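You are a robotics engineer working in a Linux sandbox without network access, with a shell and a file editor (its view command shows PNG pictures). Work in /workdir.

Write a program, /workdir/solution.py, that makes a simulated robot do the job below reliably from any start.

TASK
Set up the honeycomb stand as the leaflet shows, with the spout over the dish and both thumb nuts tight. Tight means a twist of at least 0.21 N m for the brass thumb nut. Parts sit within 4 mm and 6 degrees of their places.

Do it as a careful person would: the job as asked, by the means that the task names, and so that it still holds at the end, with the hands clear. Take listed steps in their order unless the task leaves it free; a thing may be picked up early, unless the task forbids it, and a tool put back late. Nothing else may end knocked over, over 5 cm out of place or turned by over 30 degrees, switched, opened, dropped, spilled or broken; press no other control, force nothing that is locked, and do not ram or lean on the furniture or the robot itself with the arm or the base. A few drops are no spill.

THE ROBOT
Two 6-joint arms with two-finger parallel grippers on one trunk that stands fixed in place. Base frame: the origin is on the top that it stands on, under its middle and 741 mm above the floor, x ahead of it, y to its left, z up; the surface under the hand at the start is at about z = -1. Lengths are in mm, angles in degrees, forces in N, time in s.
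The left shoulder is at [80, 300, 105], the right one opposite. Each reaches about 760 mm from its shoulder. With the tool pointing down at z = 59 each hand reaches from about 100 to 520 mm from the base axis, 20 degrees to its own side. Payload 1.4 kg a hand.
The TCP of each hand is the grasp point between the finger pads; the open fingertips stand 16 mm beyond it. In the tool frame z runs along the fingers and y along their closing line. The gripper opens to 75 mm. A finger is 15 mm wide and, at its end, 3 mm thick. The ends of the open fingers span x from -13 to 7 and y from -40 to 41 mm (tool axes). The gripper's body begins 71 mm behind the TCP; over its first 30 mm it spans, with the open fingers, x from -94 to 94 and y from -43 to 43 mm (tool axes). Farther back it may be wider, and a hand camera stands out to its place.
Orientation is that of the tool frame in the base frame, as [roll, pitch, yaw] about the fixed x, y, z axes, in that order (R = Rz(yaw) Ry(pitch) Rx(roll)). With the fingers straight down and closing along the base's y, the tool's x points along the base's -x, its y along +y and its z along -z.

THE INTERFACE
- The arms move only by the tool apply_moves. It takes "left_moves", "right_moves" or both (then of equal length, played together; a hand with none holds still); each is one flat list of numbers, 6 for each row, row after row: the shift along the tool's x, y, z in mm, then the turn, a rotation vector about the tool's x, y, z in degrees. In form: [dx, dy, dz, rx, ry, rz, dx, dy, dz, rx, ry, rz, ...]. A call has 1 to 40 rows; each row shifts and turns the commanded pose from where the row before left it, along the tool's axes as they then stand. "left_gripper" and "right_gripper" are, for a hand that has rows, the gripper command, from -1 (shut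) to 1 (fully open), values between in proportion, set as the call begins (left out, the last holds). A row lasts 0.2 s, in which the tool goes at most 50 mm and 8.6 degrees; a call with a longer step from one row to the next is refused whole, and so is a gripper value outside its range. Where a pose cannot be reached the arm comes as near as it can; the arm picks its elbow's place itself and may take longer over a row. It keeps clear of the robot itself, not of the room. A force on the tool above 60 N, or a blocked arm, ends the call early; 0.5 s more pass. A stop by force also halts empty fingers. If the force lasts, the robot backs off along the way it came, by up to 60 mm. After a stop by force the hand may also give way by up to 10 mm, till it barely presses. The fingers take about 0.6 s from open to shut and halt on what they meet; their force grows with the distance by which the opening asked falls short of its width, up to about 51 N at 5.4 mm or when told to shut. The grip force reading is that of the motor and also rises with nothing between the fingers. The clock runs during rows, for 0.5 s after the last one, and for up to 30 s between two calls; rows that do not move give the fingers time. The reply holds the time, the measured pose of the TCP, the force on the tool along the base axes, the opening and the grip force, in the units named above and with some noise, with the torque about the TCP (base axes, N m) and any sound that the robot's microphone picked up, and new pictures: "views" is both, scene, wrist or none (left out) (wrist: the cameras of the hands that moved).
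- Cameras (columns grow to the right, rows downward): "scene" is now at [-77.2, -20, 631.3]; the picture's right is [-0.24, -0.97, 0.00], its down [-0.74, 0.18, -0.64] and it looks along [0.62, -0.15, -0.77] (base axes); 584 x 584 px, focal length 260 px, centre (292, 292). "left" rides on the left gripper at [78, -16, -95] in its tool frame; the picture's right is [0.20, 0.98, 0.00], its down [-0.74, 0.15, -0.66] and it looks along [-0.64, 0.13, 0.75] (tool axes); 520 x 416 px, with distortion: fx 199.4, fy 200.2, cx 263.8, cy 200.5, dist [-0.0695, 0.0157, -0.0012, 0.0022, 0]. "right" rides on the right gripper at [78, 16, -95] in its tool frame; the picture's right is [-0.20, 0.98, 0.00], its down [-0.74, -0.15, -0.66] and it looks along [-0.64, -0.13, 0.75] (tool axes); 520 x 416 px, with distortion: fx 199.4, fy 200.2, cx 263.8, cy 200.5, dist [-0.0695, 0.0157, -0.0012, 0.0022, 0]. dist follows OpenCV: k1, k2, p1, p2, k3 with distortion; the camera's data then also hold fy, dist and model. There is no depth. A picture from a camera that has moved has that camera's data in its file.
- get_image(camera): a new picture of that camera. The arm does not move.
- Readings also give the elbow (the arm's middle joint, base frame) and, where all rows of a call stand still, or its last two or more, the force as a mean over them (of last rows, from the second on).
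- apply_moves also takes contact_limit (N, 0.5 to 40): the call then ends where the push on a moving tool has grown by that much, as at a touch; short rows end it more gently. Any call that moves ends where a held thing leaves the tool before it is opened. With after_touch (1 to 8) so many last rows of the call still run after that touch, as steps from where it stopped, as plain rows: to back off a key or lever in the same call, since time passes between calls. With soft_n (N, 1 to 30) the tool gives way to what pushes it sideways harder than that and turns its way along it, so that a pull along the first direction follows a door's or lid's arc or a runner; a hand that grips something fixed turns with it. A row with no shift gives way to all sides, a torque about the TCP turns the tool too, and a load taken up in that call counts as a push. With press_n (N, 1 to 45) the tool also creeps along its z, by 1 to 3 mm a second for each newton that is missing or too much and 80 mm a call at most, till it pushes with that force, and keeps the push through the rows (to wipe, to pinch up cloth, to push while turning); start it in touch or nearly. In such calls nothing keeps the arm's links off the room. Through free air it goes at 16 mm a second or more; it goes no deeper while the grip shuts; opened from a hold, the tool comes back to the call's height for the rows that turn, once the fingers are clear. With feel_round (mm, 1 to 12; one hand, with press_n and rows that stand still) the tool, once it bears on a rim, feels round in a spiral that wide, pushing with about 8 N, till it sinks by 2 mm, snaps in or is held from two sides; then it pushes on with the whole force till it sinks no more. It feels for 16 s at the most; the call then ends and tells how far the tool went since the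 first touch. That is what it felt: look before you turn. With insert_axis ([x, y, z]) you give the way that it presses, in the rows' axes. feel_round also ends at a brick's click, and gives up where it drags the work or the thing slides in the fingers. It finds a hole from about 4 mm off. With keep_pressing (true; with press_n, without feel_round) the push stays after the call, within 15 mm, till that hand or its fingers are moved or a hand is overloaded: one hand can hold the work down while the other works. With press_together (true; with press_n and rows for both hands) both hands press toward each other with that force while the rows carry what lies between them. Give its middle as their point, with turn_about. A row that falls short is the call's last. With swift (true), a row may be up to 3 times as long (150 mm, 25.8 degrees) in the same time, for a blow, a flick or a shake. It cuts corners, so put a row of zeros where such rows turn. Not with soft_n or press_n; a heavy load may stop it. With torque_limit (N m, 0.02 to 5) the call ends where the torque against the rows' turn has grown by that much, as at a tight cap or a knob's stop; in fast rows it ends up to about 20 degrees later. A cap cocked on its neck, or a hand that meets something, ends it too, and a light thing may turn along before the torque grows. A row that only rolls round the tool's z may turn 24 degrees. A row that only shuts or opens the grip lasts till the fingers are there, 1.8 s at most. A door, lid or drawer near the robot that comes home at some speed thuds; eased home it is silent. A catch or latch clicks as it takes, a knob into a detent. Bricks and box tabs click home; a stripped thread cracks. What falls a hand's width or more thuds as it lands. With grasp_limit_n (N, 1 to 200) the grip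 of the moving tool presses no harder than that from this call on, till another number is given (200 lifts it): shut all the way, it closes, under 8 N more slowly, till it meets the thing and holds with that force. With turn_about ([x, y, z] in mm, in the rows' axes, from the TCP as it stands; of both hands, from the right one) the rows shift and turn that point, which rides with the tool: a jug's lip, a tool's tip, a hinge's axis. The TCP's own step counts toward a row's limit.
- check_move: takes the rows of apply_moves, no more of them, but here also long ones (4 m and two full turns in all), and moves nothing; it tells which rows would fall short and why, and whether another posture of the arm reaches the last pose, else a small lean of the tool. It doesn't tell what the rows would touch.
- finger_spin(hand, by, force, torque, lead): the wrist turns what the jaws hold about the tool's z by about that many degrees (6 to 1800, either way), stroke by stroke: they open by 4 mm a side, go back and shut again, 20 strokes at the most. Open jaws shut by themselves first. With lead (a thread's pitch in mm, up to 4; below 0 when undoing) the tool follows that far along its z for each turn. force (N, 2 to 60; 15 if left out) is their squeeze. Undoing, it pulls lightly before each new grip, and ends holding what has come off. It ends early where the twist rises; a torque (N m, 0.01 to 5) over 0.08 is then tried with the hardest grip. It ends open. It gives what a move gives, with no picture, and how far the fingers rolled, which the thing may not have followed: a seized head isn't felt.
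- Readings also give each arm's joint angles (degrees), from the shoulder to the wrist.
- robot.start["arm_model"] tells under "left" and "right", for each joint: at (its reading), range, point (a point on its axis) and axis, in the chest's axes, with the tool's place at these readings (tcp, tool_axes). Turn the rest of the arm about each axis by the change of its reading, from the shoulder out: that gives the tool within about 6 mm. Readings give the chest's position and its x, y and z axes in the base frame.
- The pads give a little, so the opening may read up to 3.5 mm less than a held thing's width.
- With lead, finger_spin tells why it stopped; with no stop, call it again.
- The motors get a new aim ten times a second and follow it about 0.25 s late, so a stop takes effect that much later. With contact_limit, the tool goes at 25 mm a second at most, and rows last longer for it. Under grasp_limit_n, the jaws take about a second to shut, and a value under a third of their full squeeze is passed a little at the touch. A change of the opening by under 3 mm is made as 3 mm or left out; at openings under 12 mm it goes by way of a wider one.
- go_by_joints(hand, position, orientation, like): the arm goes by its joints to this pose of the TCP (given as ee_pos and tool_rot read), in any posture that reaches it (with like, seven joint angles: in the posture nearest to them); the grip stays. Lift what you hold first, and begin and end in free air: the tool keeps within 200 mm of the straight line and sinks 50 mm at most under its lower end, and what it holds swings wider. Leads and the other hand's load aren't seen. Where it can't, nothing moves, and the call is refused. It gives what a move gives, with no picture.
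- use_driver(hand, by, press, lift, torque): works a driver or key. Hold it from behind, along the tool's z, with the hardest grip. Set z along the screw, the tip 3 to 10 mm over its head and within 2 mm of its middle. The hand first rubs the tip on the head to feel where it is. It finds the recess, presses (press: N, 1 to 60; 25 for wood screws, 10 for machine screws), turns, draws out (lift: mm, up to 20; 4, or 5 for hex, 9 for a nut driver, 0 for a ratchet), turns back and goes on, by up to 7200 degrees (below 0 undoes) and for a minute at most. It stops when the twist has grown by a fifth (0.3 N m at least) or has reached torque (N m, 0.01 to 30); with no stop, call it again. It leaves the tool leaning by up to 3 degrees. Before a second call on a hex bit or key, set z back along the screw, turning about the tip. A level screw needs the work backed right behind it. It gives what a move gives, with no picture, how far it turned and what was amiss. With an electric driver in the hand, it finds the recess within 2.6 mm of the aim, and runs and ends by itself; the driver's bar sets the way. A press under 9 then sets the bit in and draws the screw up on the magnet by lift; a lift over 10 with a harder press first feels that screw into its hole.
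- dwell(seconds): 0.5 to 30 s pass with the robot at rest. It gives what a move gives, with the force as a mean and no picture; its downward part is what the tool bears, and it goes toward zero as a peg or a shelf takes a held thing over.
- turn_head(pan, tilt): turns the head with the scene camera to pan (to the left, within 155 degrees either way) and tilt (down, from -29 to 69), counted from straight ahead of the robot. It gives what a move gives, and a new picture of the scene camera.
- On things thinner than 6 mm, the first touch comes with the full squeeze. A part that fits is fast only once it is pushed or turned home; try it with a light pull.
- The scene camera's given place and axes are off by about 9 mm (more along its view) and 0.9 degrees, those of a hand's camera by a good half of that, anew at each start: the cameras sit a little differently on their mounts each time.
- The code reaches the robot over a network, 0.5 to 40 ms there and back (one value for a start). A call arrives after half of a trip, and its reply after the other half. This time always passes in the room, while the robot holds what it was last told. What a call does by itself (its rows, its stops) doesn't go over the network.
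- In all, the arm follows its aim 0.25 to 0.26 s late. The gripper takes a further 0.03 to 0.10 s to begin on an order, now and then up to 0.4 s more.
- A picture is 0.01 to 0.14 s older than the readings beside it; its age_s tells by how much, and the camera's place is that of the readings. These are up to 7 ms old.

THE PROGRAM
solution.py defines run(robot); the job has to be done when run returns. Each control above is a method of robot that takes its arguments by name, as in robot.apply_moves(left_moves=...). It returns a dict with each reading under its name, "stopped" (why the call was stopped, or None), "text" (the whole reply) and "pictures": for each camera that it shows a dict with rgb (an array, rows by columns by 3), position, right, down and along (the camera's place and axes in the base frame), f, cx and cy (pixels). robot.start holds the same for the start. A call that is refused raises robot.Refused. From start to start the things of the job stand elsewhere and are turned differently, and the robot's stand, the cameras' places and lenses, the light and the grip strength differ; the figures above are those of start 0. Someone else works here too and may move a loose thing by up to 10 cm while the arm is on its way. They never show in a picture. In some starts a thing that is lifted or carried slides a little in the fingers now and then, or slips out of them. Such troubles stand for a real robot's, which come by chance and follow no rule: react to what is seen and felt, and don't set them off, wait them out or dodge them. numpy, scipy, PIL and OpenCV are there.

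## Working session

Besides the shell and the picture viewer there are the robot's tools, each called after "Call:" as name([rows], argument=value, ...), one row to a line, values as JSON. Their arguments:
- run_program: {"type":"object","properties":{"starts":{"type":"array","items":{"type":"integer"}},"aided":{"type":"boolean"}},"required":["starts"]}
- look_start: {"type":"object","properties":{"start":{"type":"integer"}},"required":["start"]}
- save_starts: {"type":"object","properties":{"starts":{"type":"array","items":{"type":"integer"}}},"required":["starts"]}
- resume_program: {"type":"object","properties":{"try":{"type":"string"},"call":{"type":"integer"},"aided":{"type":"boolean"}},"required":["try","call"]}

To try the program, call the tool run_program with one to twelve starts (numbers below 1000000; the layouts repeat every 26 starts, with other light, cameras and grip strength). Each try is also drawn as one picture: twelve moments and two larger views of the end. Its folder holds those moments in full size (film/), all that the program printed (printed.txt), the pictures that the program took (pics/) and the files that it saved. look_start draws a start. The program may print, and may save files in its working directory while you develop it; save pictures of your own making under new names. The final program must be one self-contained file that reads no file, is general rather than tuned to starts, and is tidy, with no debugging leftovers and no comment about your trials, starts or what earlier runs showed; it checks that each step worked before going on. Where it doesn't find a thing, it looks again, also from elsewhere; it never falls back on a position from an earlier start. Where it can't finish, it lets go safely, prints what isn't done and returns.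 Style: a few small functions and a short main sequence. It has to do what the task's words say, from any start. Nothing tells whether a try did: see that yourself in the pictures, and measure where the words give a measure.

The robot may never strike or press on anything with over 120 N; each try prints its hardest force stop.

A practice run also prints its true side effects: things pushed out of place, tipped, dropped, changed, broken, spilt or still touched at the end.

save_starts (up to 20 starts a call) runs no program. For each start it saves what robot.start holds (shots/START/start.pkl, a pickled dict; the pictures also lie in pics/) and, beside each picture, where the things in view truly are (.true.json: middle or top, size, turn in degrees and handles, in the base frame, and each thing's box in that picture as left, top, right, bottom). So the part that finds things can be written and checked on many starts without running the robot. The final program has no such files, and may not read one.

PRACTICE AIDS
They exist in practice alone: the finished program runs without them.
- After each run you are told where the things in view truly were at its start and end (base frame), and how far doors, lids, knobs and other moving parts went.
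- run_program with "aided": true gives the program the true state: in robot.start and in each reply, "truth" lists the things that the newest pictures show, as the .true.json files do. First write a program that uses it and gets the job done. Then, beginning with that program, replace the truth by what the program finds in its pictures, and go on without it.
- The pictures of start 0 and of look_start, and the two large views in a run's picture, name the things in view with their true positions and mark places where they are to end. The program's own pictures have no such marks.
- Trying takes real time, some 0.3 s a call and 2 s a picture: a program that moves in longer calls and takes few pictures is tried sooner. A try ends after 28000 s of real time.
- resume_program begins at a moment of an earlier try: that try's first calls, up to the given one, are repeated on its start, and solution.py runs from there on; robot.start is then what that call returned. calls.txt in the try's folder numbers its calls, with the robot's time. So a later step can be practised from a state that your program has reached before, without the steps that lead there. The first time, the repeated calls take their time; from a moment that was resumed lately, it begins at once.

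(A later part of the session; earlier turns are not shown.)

View /workdir/tmp/v.png

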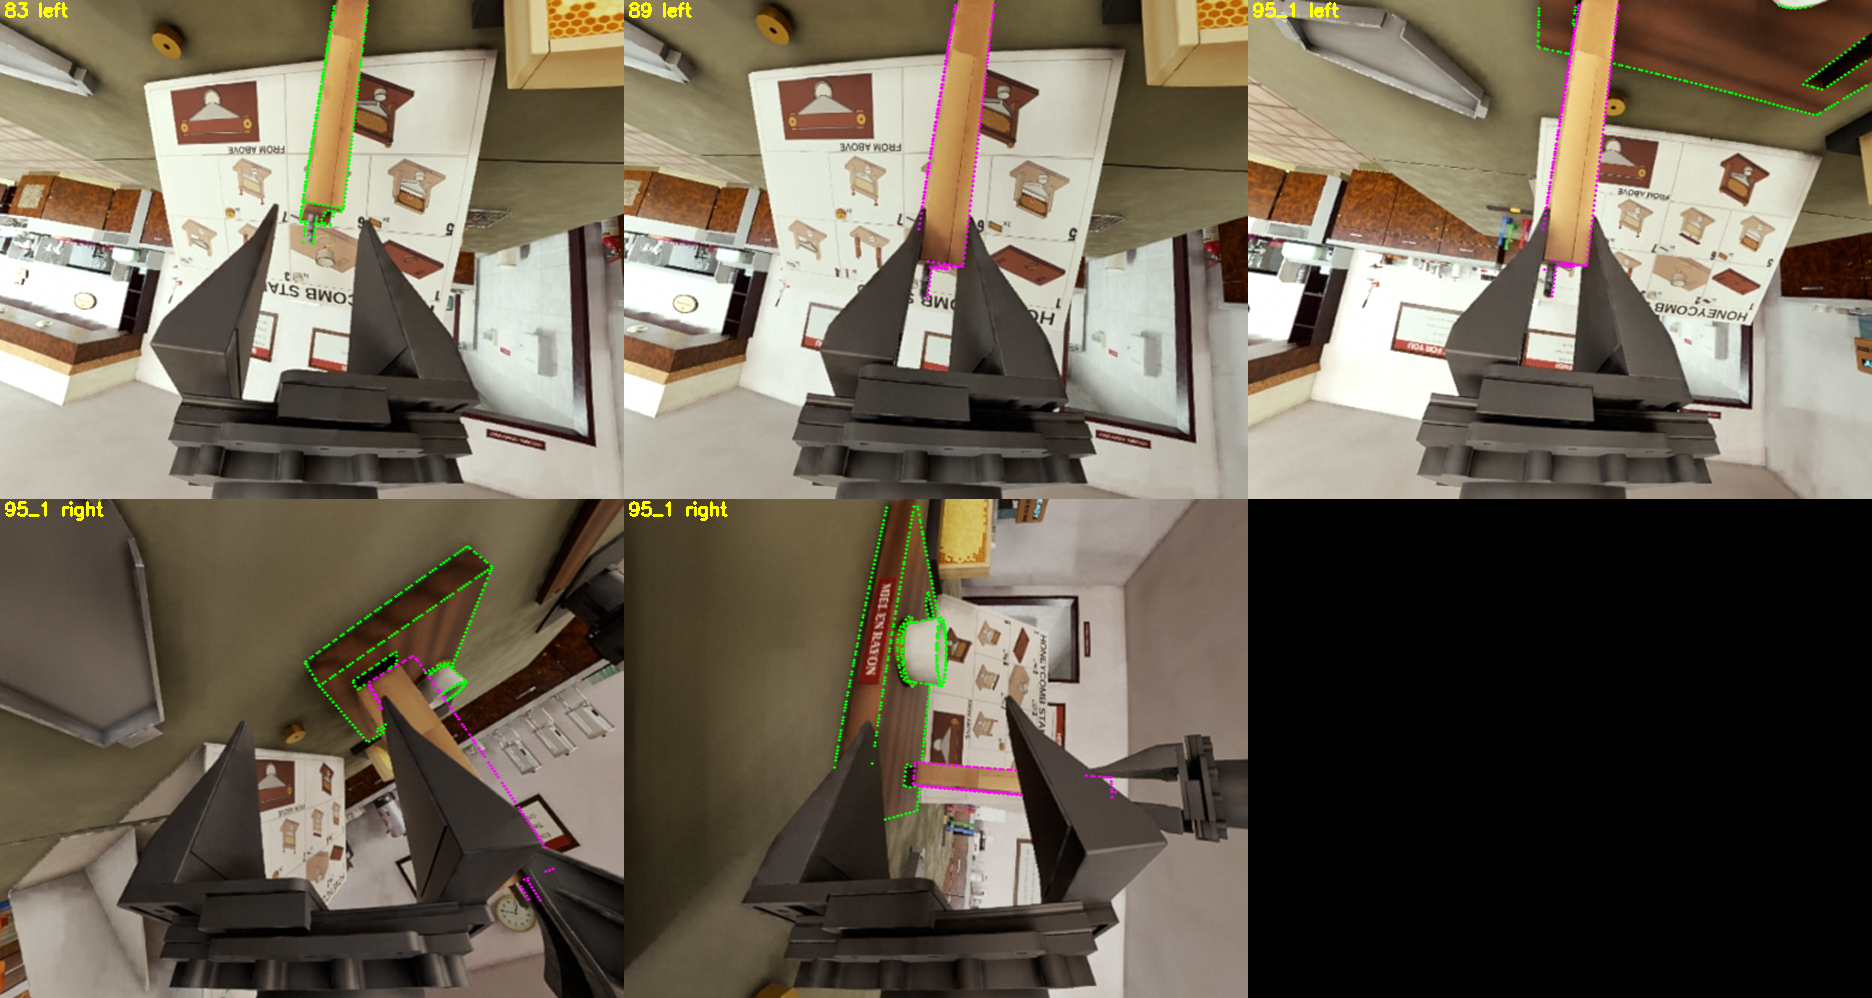

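```bash
cd /workdir && wc -l src/*.py && cat src/10_geometry.py src/20_parts.py src/30_arms.py
```

```text
  179 src/10_geometry.py
  149 src/20_parts.py
  146 src/30_arms.py
  310 src/40_vision.py
  119 src/45_room.py
  220 src/50_planning.py
  154 src/60_handling.py
  228 src/70_assembly.py
 1505 total
"""Sets up the honeycomb stand: dish, posts, gutter, comb frame, top bar and thumb nuts.

The robot calibrates its arms and cameras on what it sees, finds the parts by their edges, plans
grasps and paths on box models, and steers each part home with both hand cameras.
Lengths are in mm, angles in degrees. Poses are 4 x 4 matrices in a frame with the table at z = 0.
"""
import contextlib
import copy
import functools
import itertools
import operator

import cv2
import numpy as np
from scipy import fft
from scipy.sparse.csgraph import dijkstra
from scipy.spatial.distance import cdist
from scipy.spatial.transform import Rotation

cv2.setNumThreads(1)
RNG = np.random.default_rng(0)
X, Y, Z = np.eye(3)
first = operator.itemgetter(0)


class Trouble(Exception):
    """A step did not work."""


# ---------------------------------------------------------------- poses

def pose(shift=(0, 0, 0), turn=(0, 0, 0)):
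    """Poses from shifts and rotation vectors; both may be stacked."""
    shift, turn = np.broadcast_arrays(np.asarray(shift, float), np.radians(turn))
    T = np.zeros(shift.shape[:-1] + (4, 4))
    T[..., :3, :3] = Rotation.from_rotvec(turn.reshape(-1, 3).copy()).as_matrix().reshape(T.shape[:-2] + (3, 3))
    T[..., :3, 3], T[..., 3, 3] = shift, 1
    return T


def euler(shift, roll_pitch_yaw):
    return pose(shift, Rotation.from_euler("xyz", roll_pitch_yaw, True).as_rotvec(degrees=True))


def shifted(axis, by):
    return pose(np.multiply.outer(by, axis))


def turned(axis, by):
    return pose(turn=np.multiply.outer(by, axis))


def inv(T):
    out = np.zeros_like(T)
    out[..., :3, :3] = np.swapaxes(T[..., :3, :3], -1, -2)
    out[..., :3, 3:], out[..., 3, 3] = -out[..., :3, :3] @ T[..., :3, 3:], 1
    return out


def apply(T, points):
    return np.asarray(points) @ np.swapaxes(T[..., :3, :3], -1, -2) + (T[..., None, :3, 3] if T.ndim > 2 else T[:3, 3])


def twist(T):
    """Shift and rotation vector of one pose."""
    return np.r_[T[:3, 3], Rotation.from_matrix(T[:3, :3]).as_rotvec(degrees=True)]


def screws(T):
    """Columns: how the room's origin moves and turns (radians) per mm and per degree along the axes of T."""
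    spin = np.radians(T[:3, :3])
    return np.block([[T[:3, :3], np.cross(T[:3, 3], spin.T).T], [0 * spin, spin]])


def norm(v):
    return np.sqrt(np.einsum("...i,...i", v, v))


def unit(v):
    return v / (norm(v)[..., None] + 1e-12)


def line(A, B, mm, degrees=4):
    """Poses from just after A to B in even steps."""
    d = twist(inv(A) @ B)
    n = int(max(norm(d[:3]) / mm, norm(d[3:]) / degrees)) + 1
    share = np.arange(1, n + 1)[:, None] / n
    return A @ pose(share * d[:3], share * d[3:])


# ---------------------------------------------------------------- kinematics

SIDE = {"left": 1, "right": -1}
LINKS = np.array([(60, 0, 64), (20, 0, 41), (0, 0, 264), (245, 0, 60), (74, 0, 0), (0, 0, 0)], float)
AXES = [2, 1, 1, 1, 2, 0]
RANGE = np.array([(-145, 145), (-70, 115), (-70, 85), (-88, 88), (-80, 80), (-118, 118)], float)
FLANGE = pose((166.25, 0, -44), (0, 90, 0))
MASSES = np.array([0.1, 1.24, 0.85, 0.46, 0.35, 0.5])
MASS_CENTRES = np.array([(0, 0, 20), (0, 0, 132), (120, 0, 55), (50, 0, 20), (30, 0, 0), (85, 0, -10)], float)
GIVE = np.array([0, 0.06, 0.07, 0.25, 0.9, 0.8])  # degrees per N m that the motors don't see


def frames(hand, q):
    """Frames of the six links and the tool for (stacked) joint angles."""
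    q = np.radians(q)
    T, out = shifted(Y, 300 * SIDE[hand]), []
    for k, (link, axis) in enumerate(zip(LINKS, AXES)):
        S = np.tile(np.eye(4), q.shape[:-1] + (1, 1))
        a, b = (axis + 1) % 3, (axis + 2) % 3
        S[..., a, a] = S[..., b, b] = np.cos(q[..., k])
        S[..., b, a], S[..., a, b], S[..., :3, 3] = np.sin(q[..., k]), -np.sin(q[..., k]), link
        T = T @ S
        out.append(T)
    return np.stack(out + [T @ FLANGE], -3)


def angles(hand, T):
    """Joint angles for (stacked) tool poses; out of reach, the elbow leaves its range."""
    W = T @ inv(FLANGE)
    x, y, z = np.moveaxis(W[..., :3, 3] - (60, 300 * SIDE[hand], 105), -1, 0)
    swing = np.arctan2(y, x)
    c, s = np.cos(swing)[..., None], np.sin(swing)[..., None]
    ahead, across = c * W[..., 0, :3] + s * W[..., 1, :3], c * W[..., 1, :3] - s * W[..., 0, :3]
    pitch = np.arctan2(-W[..., 2, 0], ahead[..., 0])
    r, z = np.hypot(x, y) - 20 - 74 * np.cos(pitch), z + 74 * np.sin(pitch)
    upper, fore, far = 264, np.hypot(245, 60), np.hypot(r, z)
    shoulder = np.arctan2(r, z) - np.arccos(np.clip((upper ** 2 + far ** 2 - fore ** 2) / (2 * upper * far), -1, 1))
    slope = np.arctan2(upper * np.cos(shoulder) - z, r - upper * np.sin(shoulder)) + np.arctan2(60, 245)
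    return np.degrees(np.stack([swing, shoulder, slope - shoulder, pitch - slope,
                                np.arcsin(np.clip(across[..., 0], -1, 1)),
                                np.arctan2(-across[..., 2], across[..., 1])], -1))


def joint_screws(F):
    return np.transpose([screws(F[k])[:, 3 + axis] for k, axis in enumerate(AXES)])


def leeway(q):
    """Degrees to the nearest joint limit, or to where the wrist gets too near the first joint's axis."""
    upper, fore, hand = np.moveaxis(np.radians(np.cumsum(q[..., 1:4], -1)), -1, 0)
    out = 20 + 264 * np.sin(upper) + 245 * np.cos(fore) + 60 * np.sin(fore) + 74 * np.cos(hand)
    return np.minimum(np.minimum(q - RANGE[:, 0], RANGE[:, 1] - q).min(-1), (out - 60) / 6)


def sag(q):
    """How far each joint gives under the arm's weight."""
    F = frames("left", q)[..., :6, :3, :]
    centres = np.einsum("...kij,kj->...ki", F[..., :3], MASS_CENTRES) + F[..., 3]
    beyond = np.triu(np.ones((6, 6))) * MASSES
    lever = beyond @ centres - beyond.sum(1)[:, None] * F[..., 3]
    axes = np.einsum("...kij,kj->...ki", F[..., :3], np.eye(3)[AXES])
    return GIVE * 9.81e-3 * (lever[..., 0] * axes[..., 1] - lever[..., 1] * axes[..., 0])


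def beads(*chains):
    """Overlapping spheres (x, y, z, radius) along chains of such spheres."""
    out = []
    for chain in chains:
        chain = np.array(chain, float)
        out.append(chain[:1])
        for a, b in zip(chain, chain[1:]):
            out.append(np.linspace(a, b, int(norm((b - a)[:3]) / max(0.65 * (a[3] + b[3]), 10)) + 2)[1:])
    return np.vstack(out)


FINGER = beads([(4, 2, 13, 3), (-5, 12, -57, 13), (-82, 13, -59, 13), (-38, 9, -32, 9), (-1, 2, 11, 3)],
               [(-18, 9, -28, 9)])
PALM = beads(*[[(-1, y, -75, 12), (-83, y, -75, 12)] for y in (-28, 0, 28)],
             [(-44, 0, -105, 31), (-44, 0, -185, 34)], [(-82, 0, -97, 14)])
CAMERA = beads([(-8, -5, -122, 7), (66, -15, -114, 7)], [(89, -18, -109, 19)])
LIMBS = {0: beads([(15, 0, 41, 50)]), 1: beads([(0, 0, 60, 38), (0, 0, 264, 40)]),
         2: beads([(245, 0, 60, 36), (25, 0, 55, 40)]), 3: beads([(40, 0, 40, 30), (74, 0, 65, 38)])}


def hand_spheres(hand, opening):
    """Centres and radii of the hand in its tool frame, for (stacked) openings."""
    spheres = np.vstack([FINGER, FINGER * (1, -1, 1, 1), PALM, CAMERA * (1, SIDE[hand], 1, 1)])
    share = np.repeat((0.5, -0.5, 0), (len(FINGER), len(FINGER), len(PALM) + len(CAMERA)))
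    return spheres[:, :3] + np.multiply.outer(opening, np.outer(share, Y)), spheres[:, 3]
# ---------------------------------------------------------------- the parts

def box(x0, x1, y0, y1, z0, z1, T=np.eye(4)):
    """A solid as its pose and its half sizes."""
    return T @ pose(((x0 + x1) / 2, (y0 + y1) / 2, (z0 + z1) / 2)), np.abs([x1 - x0, y1 - y0, z1 - z0]) / 2


def drum(r, z0, z1):
    return [box(-0.92 * r, 0.92 * r, -0.38 * r, 0.38 * r, z0, z1, turned(Z, a)) for a in (0, 45, 90, 135)]


def edges(*corners, bulge=(0, 0)):
    """Samples (point, step, bulge) along a polyline. A bulge makes it the outline of a round body."""
    out = []
    for a, b in zip(np.array(corners, float), np.array(corners[1:], float)):
        n = int(norm(b - a) / 2.5) + 1
        share = (np.arange(n)[:, None] + 0.5) / n
        out.append(np.c_[a + share * (b - a), np.tile((b - a) / n, (n, 1)), np.interp(share, (0, 1), bulge)])
    return out


def loop(outline, z):
    return edges(*[(x, y, z) for x, y in outline + outline[:1]])


def prism(outline, z0, z1):
    return loop(outline, z0) + loop(outline, z1) + [edges((x, y, z0), (x, y, z1))[0] for x, y in outline]


def rectangle(a, b, x=0, y=0):
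    return [(x - a, y - b), (x + a, y - b), (x + a, y + b), (x - a, y + b)]


def circle(r, x=0, y=0):
    return [(x + r * np.cos(a), y + r * np.sin(a)) for a in np.linspace(0, 2 * np.pi, int(r) + 9)[1:]]


def flanks(x, z0, z1, r0, r1):
    return edges((x, 0, z0), (x, 0, z1), bulge=(r0, r1)) + edges((x, 0, z1), (x, 0, z0), bulge=(r1, r0))


class Shape:
    """Solids, visible edges, tint (warm, light, dark), the turn about z that leaves it the same,
    its other resting turns, where it can be pinched (centre, closing line, width), and its weight."""

    def __init__(self, name, solids, lines, tint, period=360, tumbles=(), pinches=(), weight=0):
        self.name, self.tint, self.period, self.pinches, self.weight = name, np.float32(tint), period, pinches, weight
        self.solids, self.halves = map(np.array, zip(*solids))
        self.edges = np.vstack(lines)
        self.corners = apply(self.solids, self.halves[:, None] * list(itertools.product((-1, 1), repeat=3)))
        self.centre = (self.corners.min((0, 1)) + self.corners.max((0, 1))) / 2
        self.radius = norm(self.corners - self.centre).max()
        points = np.vstack([apply(T, list(itertools.product(*[np.linspace(-h, h, int(h / 11) + 2) for h in half])))
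                            for T, half in solids])
        self.points = points[np.unique(points // 12, axis=0, return_index=True)[1]]
        turns = pose(turn=[(0, 0, 0), *tumbles]) @ pose(-self.centre)
        self.rests = [shifted(Z, -apply(T, self.corners)[..., 2].min()) @ T for T in turns]


BOTH, NOWHERE = (1, -1), shifted(Z, -1000)
WARM, LIGHT, DARK = np.eye(3)
BASE = Shape("base", [box(-150, 150, -79, 79, 0, 28)],
             prism(rectangle(150, 79), 0, 28) + loop(circle(31, y=-42), 34) + loop(circle(27, y=-42), 34)
             + loop(rectangle(11.4, 23.4, 110, 29), 28) + loop(rectangle(11.4, 23.4, -110, 29), 28), WARM)
DISH = Shape("dish", drum(29, 24, 34) + drum(26, 0, 24),
             loop(circle(30), 34) + loop(circle(27), 34) + loop(circle(26), 0) + flanks(0, 0, 34, 26, 30),
             LIGHT - WARM, 0, [180 * X],
             [((28 * x, 28 * y, 24), (x, y, 0), 3) for x, y in circle(1)] + [((0, 0, 24), (x, y, 0), 59) for x, y in circle(1)], 0.5)
POST = Shape("post", [box(-11, 3, -23, 23, 0, 190), box(-11, 11, -23, 23, 0, 66), box(-6.1, -1.9, -2.1, 2.1, 190, 209)]
             + [box(-11, 11, 13 * s, 23 * s, 0, 190) for s in BOTH],
             [edges((x, y, 2), (x, y, 190))[0] for x, y in rectangle(11, 23)] + loop(rectangle(11, 23), 2)
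             + loop([(11, 15), (11, 23), (-11, 23), (-11, -23), (11, -23), (11, -15), (3, -15), (3, 15)], 190)
             + edges((11, 13, 186), (11, 13, 66), (11, -13, 66), (11, -13, 186)) + flanks(-4, 191, 209, 3, 3),
             WARM, 360, [90 * Y, -90 * Y, 90 * X, -90 * X],
             [((0, 0, z), Y, 46) for z in (60, 90, 120, 150, 178)] + [((0, 0, 52), X, 22)]
             + [((0, 13 * s, z), X, 22) for z in (90, 130, 175) for s in BOTH], 1.1)
POST_TOP = copy.copy(POST)
POST_TOP.edges = POST.edges[(POST.edges[:, 2] > 189) & (np.abs(POST.edges[:, 1]) < 16)]
TRAY = [(10, -43), (94, 0), (94, 43), (-94, 43), (-94, 0), (-10, -43)]
GUTTER = Shape("gutter", [box(-94, 94, 41, 43, 0, 22), box(-94, 94, 0, 43, 0, 2)]
               + [solid for s in BOTH for solid in (
                   box(92 * s, 94 * s, 0, 43, 0, 22), box(92 * s, 106 * s, 9, 33, 0, 22),
                   box(-47, 47, 0, 2, 0, 22, pose((52 * s, -21.5, 0), 27.1 * s * Z)),
                   box(-47, 47, 0, 40, 0, 2, pose((52 * s, -21.5, 0), 27.1 * s * Z)))],
               edges(*[(x, y, 22) for x, y in TRAY]) + loop(TRAY, 2) + [edges((x, y, 2), (x, y, 22))[0] for x, y in TRAY]
               + edges(*[(x, y, 22) for x, y in ((9, -41.2), (92, 1.2), (92, 41), (-92, 41), (-92, 1.2), (-9, -41.2))])
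               + prism(rectangle(6, 12, 100, 21), 0, 22) + prism(rectangle(6, 12, -100, 21), 0, 22),
               0.3 * LIGHT - WARM, 360, [180 * X, -90 * X],
               [((x, 42, 13), Y, 2) for x in (-70, -35, 0, 35, 70)]
               + [((x * s, 0.512 * x - 47, 13), (43 * s, -84, 0), 2) for x in (22, 45, 68) for s in BOTH], 1)
FRAME = Shape("comb frame", [box(-106, 106, -12, 12, 0, 100)],
              prism(rectangle(106, 12), 0, 100) + edges((-98, 12, 10), (-98, 12, 90), (98, 12, 90), (98, 12, 10))
              + edges((-98, -12, 10), (-98, -12, 90), (98, -12, 90), (98, -12, 10)), WARM, 180, [0 * X, 90 * X],
              [((x, 0, 94), Y, 24) for x in range(-80, 81, 20)], 3)
BAR = Shape("top bar", [box(-127, 127, -18, 18, 0, 12)],
            prism(rectangle(127, 18), 0, 12) + [e for s in BOTH for z in (0, 12) for e in loop(circle(3.8, 114 * s), z)],
            WARM, 180, [90 * X],
            [((x, 0, 8), Y, 36) for x in range(-90, 91, 30)] + [((x, 6 * s, 6), Z, 12) for x in (-60, 0, 60) for s in BOTH], 0.7)
NUT = Shape("thumb nut", drum(14, 5, 16) + drum(8, 0, 5),
            [e for r, z in ((14, 16), (2.6, 16), (14, 5), (8, 0), (2.6, 0)) for e in loop(circle(r), z)]
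            + flanks(0, 5, 16, 14, 14) + flanks(0, 0, 5, 8, 8),
            WARM, 0, [90 * X, 180 * X], [((0, 0, 10.5), (x, y, 0), 28) for x, y in circle(9)[:9]], 0.6)
CRADLE = Shape("comb holder", [box(-115, 115, -40, 40, 0, 22)], prism(rectangle(115, 40), 0, 22), DARK, 180)
BLOCK = Shape("post holder", [box(-75, 75, -40, 40, 0, 28)], prism(rectangle(75, 40), 0, 28), DARK, 180, [90 * X, 90 * Y])
LEAFLET = Shape("leaflet", [box(-210, 210, -4, 0, 0, 303, pose((0, y, 1), lean * X)) for y, lean in ((127, 29.2), (-169, -29.2))],
                edges((-211, 127, 1), (211, 127, 1), (211, -21, 266), (-211, -21, 266), (-211, 127, 1)), LIGHT, 180)
PLATE = Shape("arm plate", [box(-40, 40, -104, 104, 0, 12)], prism(rectangle(40, 104), 0, 12), DARK)
CLARITY = {POST: 0.48, FRAME: 0.48, BAR: 0.46, GUTTER: 0.36, DISH: 0.32, NUT: 0.3}  # the share of its edges that shows


class Unknown:
    """Six numbers that pictures can correct, and how far off they may be."""

    def __init__(self, *spread):
        self.value, self.mean, self.spread = np.zeros(6), 0, np.repeat(spread, 6 // len(spread)).astype(float)

    def pose(self):
        return pose(self.value[:3], self.value[3:])


class Thing:
    """A part that lies in the room, or rides on an arm's tool or on another part."""

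    def __init__(self, shape, T=NOWHERE):
        self.shape, self.missing = shape, False
        self.put(T)

    def put(self, T, on=None, spread=(1, 1)):
        self.on, self.error = on, Unknown(*spread)
        self.pivot = pose(0 * Z if isinstance(on, Arm) else T[:3, 3] if on else apply(T, self.shape.centre))
        self.offset = inv(self.pivot) @ T

    def doubt(self, *spread):
        self.put(self.local(), self.on, spread)
        return self

    def local(self):
        return self.pivot @ self.error.pose() @ self.offset

    def pose(self):
        return self.on.pose() @ self.local() if self.on else self.local()

    def middle(self):
        return apply(self.pose(), self.shape.centre)

    def chain(self, view):
        """Its pose when the view was taken, and how each unknown moves it."""
        under, moves = self.on.chain(view) if self.on else (np.eye(4), {})
        return under @ self.local(), {**moves, self.error: screws(under @ self.pivot @ self.error.pose())}
# ---------------------------------------------------------------- the arms

MOUNT = {"left": euler((76.7, -15.6, -95), (-41.05, 0, 78.3)), "right": euler((76.7, 15.6, -95), (-41.05, 0, 101.7))}
STIFFNESS = np.radians([80, 80, 80, 10, 10, 10]) * 1000  # N mm per degree
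EMPTY = 0.8  # a narrower grip holds nothing
PLAY, SLACK = np.array([0.11, 0, 0, 0, 0, 0]), np.array([0.1, 0.06, 0.06, 0.1, 0.12, 0.15])


class Stance:
    """An arm's readings while it rests, and how far off they are in postures like this one."""

    def __init__(self, arm, q):
        self.arm, self.q, self.slack = arm, q, arm.slack

    def joints(self):
        q = self.q + self.arm.offsets.value + self.slack.value
        return q + sag(q)


class Arm:
    """One arm with its calibration. Joint angles are true ones, unless they are called read or aimed."""

    def __init__(self, room, hand):
        self.room, self.hand, self.seat = room, hand, pose((60, 300 * SIDE[hand], 0))
        self.foot, self.offsets = Unknown(10, 1.2), Unknown(0.1, 0.7, 0.7, 2.5, 2.5, 2.5)
        self.mount, self.slack = Unknown(3, 3, 5, 0.4, 0.4, 0.4), Unknown(*SLACK)
        self.aim = self.goal = self.reading(room.robot.start)
        self.command = frames(hand, self.aim)[6]
        self.stance, self.trim = Stance(self, self.aim), np.zeros(6)
        self.note(room.robot.start)

    @property
    def other(self):
        return next(arm for arm in self.room.arms if arm is not self)

    @property
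    def load(self):
        return next((thing for thing in self.room.things if thing.on is self), None)

    def reading(self, reply):
        return angles(self.hand, euler(reply[self.hand + "_ee_pos"], reply[self.hand + "_tool_rot"]))

    def note(self, reply):
        self.read, self.opening = self.reading(reply), reply[self.hand + "_gripper_width"]
        self.stance = Stance(self, np.clip(self.stance.q, self.read - PLAY, self.read + PLAY))

    def stand(self):
        return self.seat @ self.foot.pose() @ inv(self.seat)

    def frames(self, q):
        return self.stand() @ frames(self.hand, q)

    def solve(self, T):
        return angles(self.hand, inv(self.stand()) @ T)

    def leeway(self, q):
        return leeway(q - self.offsets.value)

    def pose(self):
        return self.frames(self.stance.joints())[6]

    def chain(self, view):
        """The tool's pose when the view was taken, and how each unknown moves it."""
        stance = view.stances[self]
        F = self.frames(stance.joints())
        moves = joint_screws(F)
        return F[6], {self.foot: screws(self.seat @ self.foot.pose()), self.offsets: moves, stance.slack: moves}

    def spheres(self, q, opening, load=None):
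        """Centres and radii: the load, the hand, then the links from the wrist back to the shoulder."""
        F = self.frames(q)
        bodies = [(6, apply(load.local(), load.shape.points), np.full(len(load.shape.points), 2))] if load else []
        bodies += [(6, *hand_spheres(self.hand, opening))] + [(k, LIMBS[k][:, :3], LIMBS[k][:, 3]) for k in (3, 2, 1, 0)]
        return (np.concatenate([apply(F[..., k, :, :], centres) for k, centres, _ in bodies], -2),
                np.concatenate([radii for _, _, radii in bodies]))

    def body(self, q=None, opening=None, load=None):
        """The spheres that the other arm must keep out of, with a wide berth round the links."""
        centres, radii = self.spheres(self.stance.joints() if q is None else q, opening or self.opening, load)
        return np.c_[centres, radii + 8 + 14 * (radii > 35)]

    def strain(self, q, force, at):
        """How far the springy joints must be aimed beyond q to exert a force at a point of the tool's frame."""
        F = self.frames(q)
        return np.degrees(np.r_[force, np.cross(apply(F[6], at), force)] @ joint_screws(F)) / STIFFNESS

    def send(self, aims, opening=None, **options):
        """Aims at one set of joint angles per row."""
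        if opening is not None:
            options[self.hand + "_gripper"] = float(np.clip(opening / 37.5 - 1, -1, 1))
        aims = np.vstack([self.aim, np.clip(aims, *(RANGE + (0.7, -0.7)).T)])
        sizes = [norm(step.reshape(2, 3)) / (47, 8.1) for step in steps(self.hand, aims)]
        aims = np.vstack([np.linspace(a, b, int(size.max()) + 2)[1:] for a, b, size in zip(aims, aims[1:], sizes)])
        for part in np.array_split(aims, (len(aims) + 39) // 40):
            rows, command = [], self.command
            for T in frames(self.hand, part)[:, 6]:
                rows += twist(inv(command) @ T).round(2).tolist()
                command = command @ pose(rows[-6:-3], rows[-3:])
            reply = self.room.call("apply_moves", **{self.hand + "_moves": rows}, **options)
            self.aim, self.command = part[-1], command
            if reply["stopped"] or "out of reach" in reply["text"]:
                self.halt(reply)
                raise Trouble(reply["stopped"] or "out of reach")

    def halt(self, reply):
        """Aims the arm at where it stands, as its aim is not known after a call that ended early."""
        self.aim, self.command = self.read, frames(self.hand, self.read)[6]
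        self.goal, self.trim = self.stance.joints(), np.zeros(6)
        with contextlib.suppress(self.room.robot.Refused):
            self.room.call("go_by_joints", hand=self.hand, position=reply[self.hand + "_ee_pos"],
                           orientation=reply[self.hand + "_tool_rot"], like=reply[self.hand + "_joint angles"])

    def play(self, path, opening=None, push=0, **options):
        """Moves through joint angles, bearing the load's weight."""
        path, load = np.array(path), self.load
        aims = path - sag(path) - self.offsets.value + self.trim + push
        if load:
            aims += [self.strain(q, load.shape.weight * Z, apply(load.local(), load.shape.centre)) for q in path]
        self.goal = path[-1]
        self.send(aims, opening, **options)
        if load and self.opening < EMPTY:
            raise Trouble("it slipped out of the fingers")

    def anchor(self, share=0.7):
        """From now on, makes up for how far the arm has come to rest from its goal."""
        miss = share * (self.goal - self.stance.joints())
        self.trim, self.goal = self.trim + miss, self.goal - miss

    def glide(self, T, mm=8, **options):
        """Moves the tool in a straight line."""
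        path = self.solve(line(self.frames(self.goal)[6], T, mm))
        if self.leeway(path).min() < -4:
            raise Trouble("out of reach")
        self.play(path, **options)


def steps(hand, q):
    """The rows that lead through joint angles."""
    T = frames(hand, q)[:, 6]
    return np.array([twist(step) for step in inv(T[:-1]) @ T[1:]])


def ramp(a, b, mm=40):
    """Joint angles that ease from a to b."""
    size = norm(steps("left", np.linspace(a, b, 9)).reshape(-1, 2, 3)).max(0) / (mm, mm / 5.5)
    return a + np.outer(0.5 - 0.5 * np.cos(np.linspace(0, np.pi, int(12.5 * size.max()) + 3)[1:]), b - a)
```

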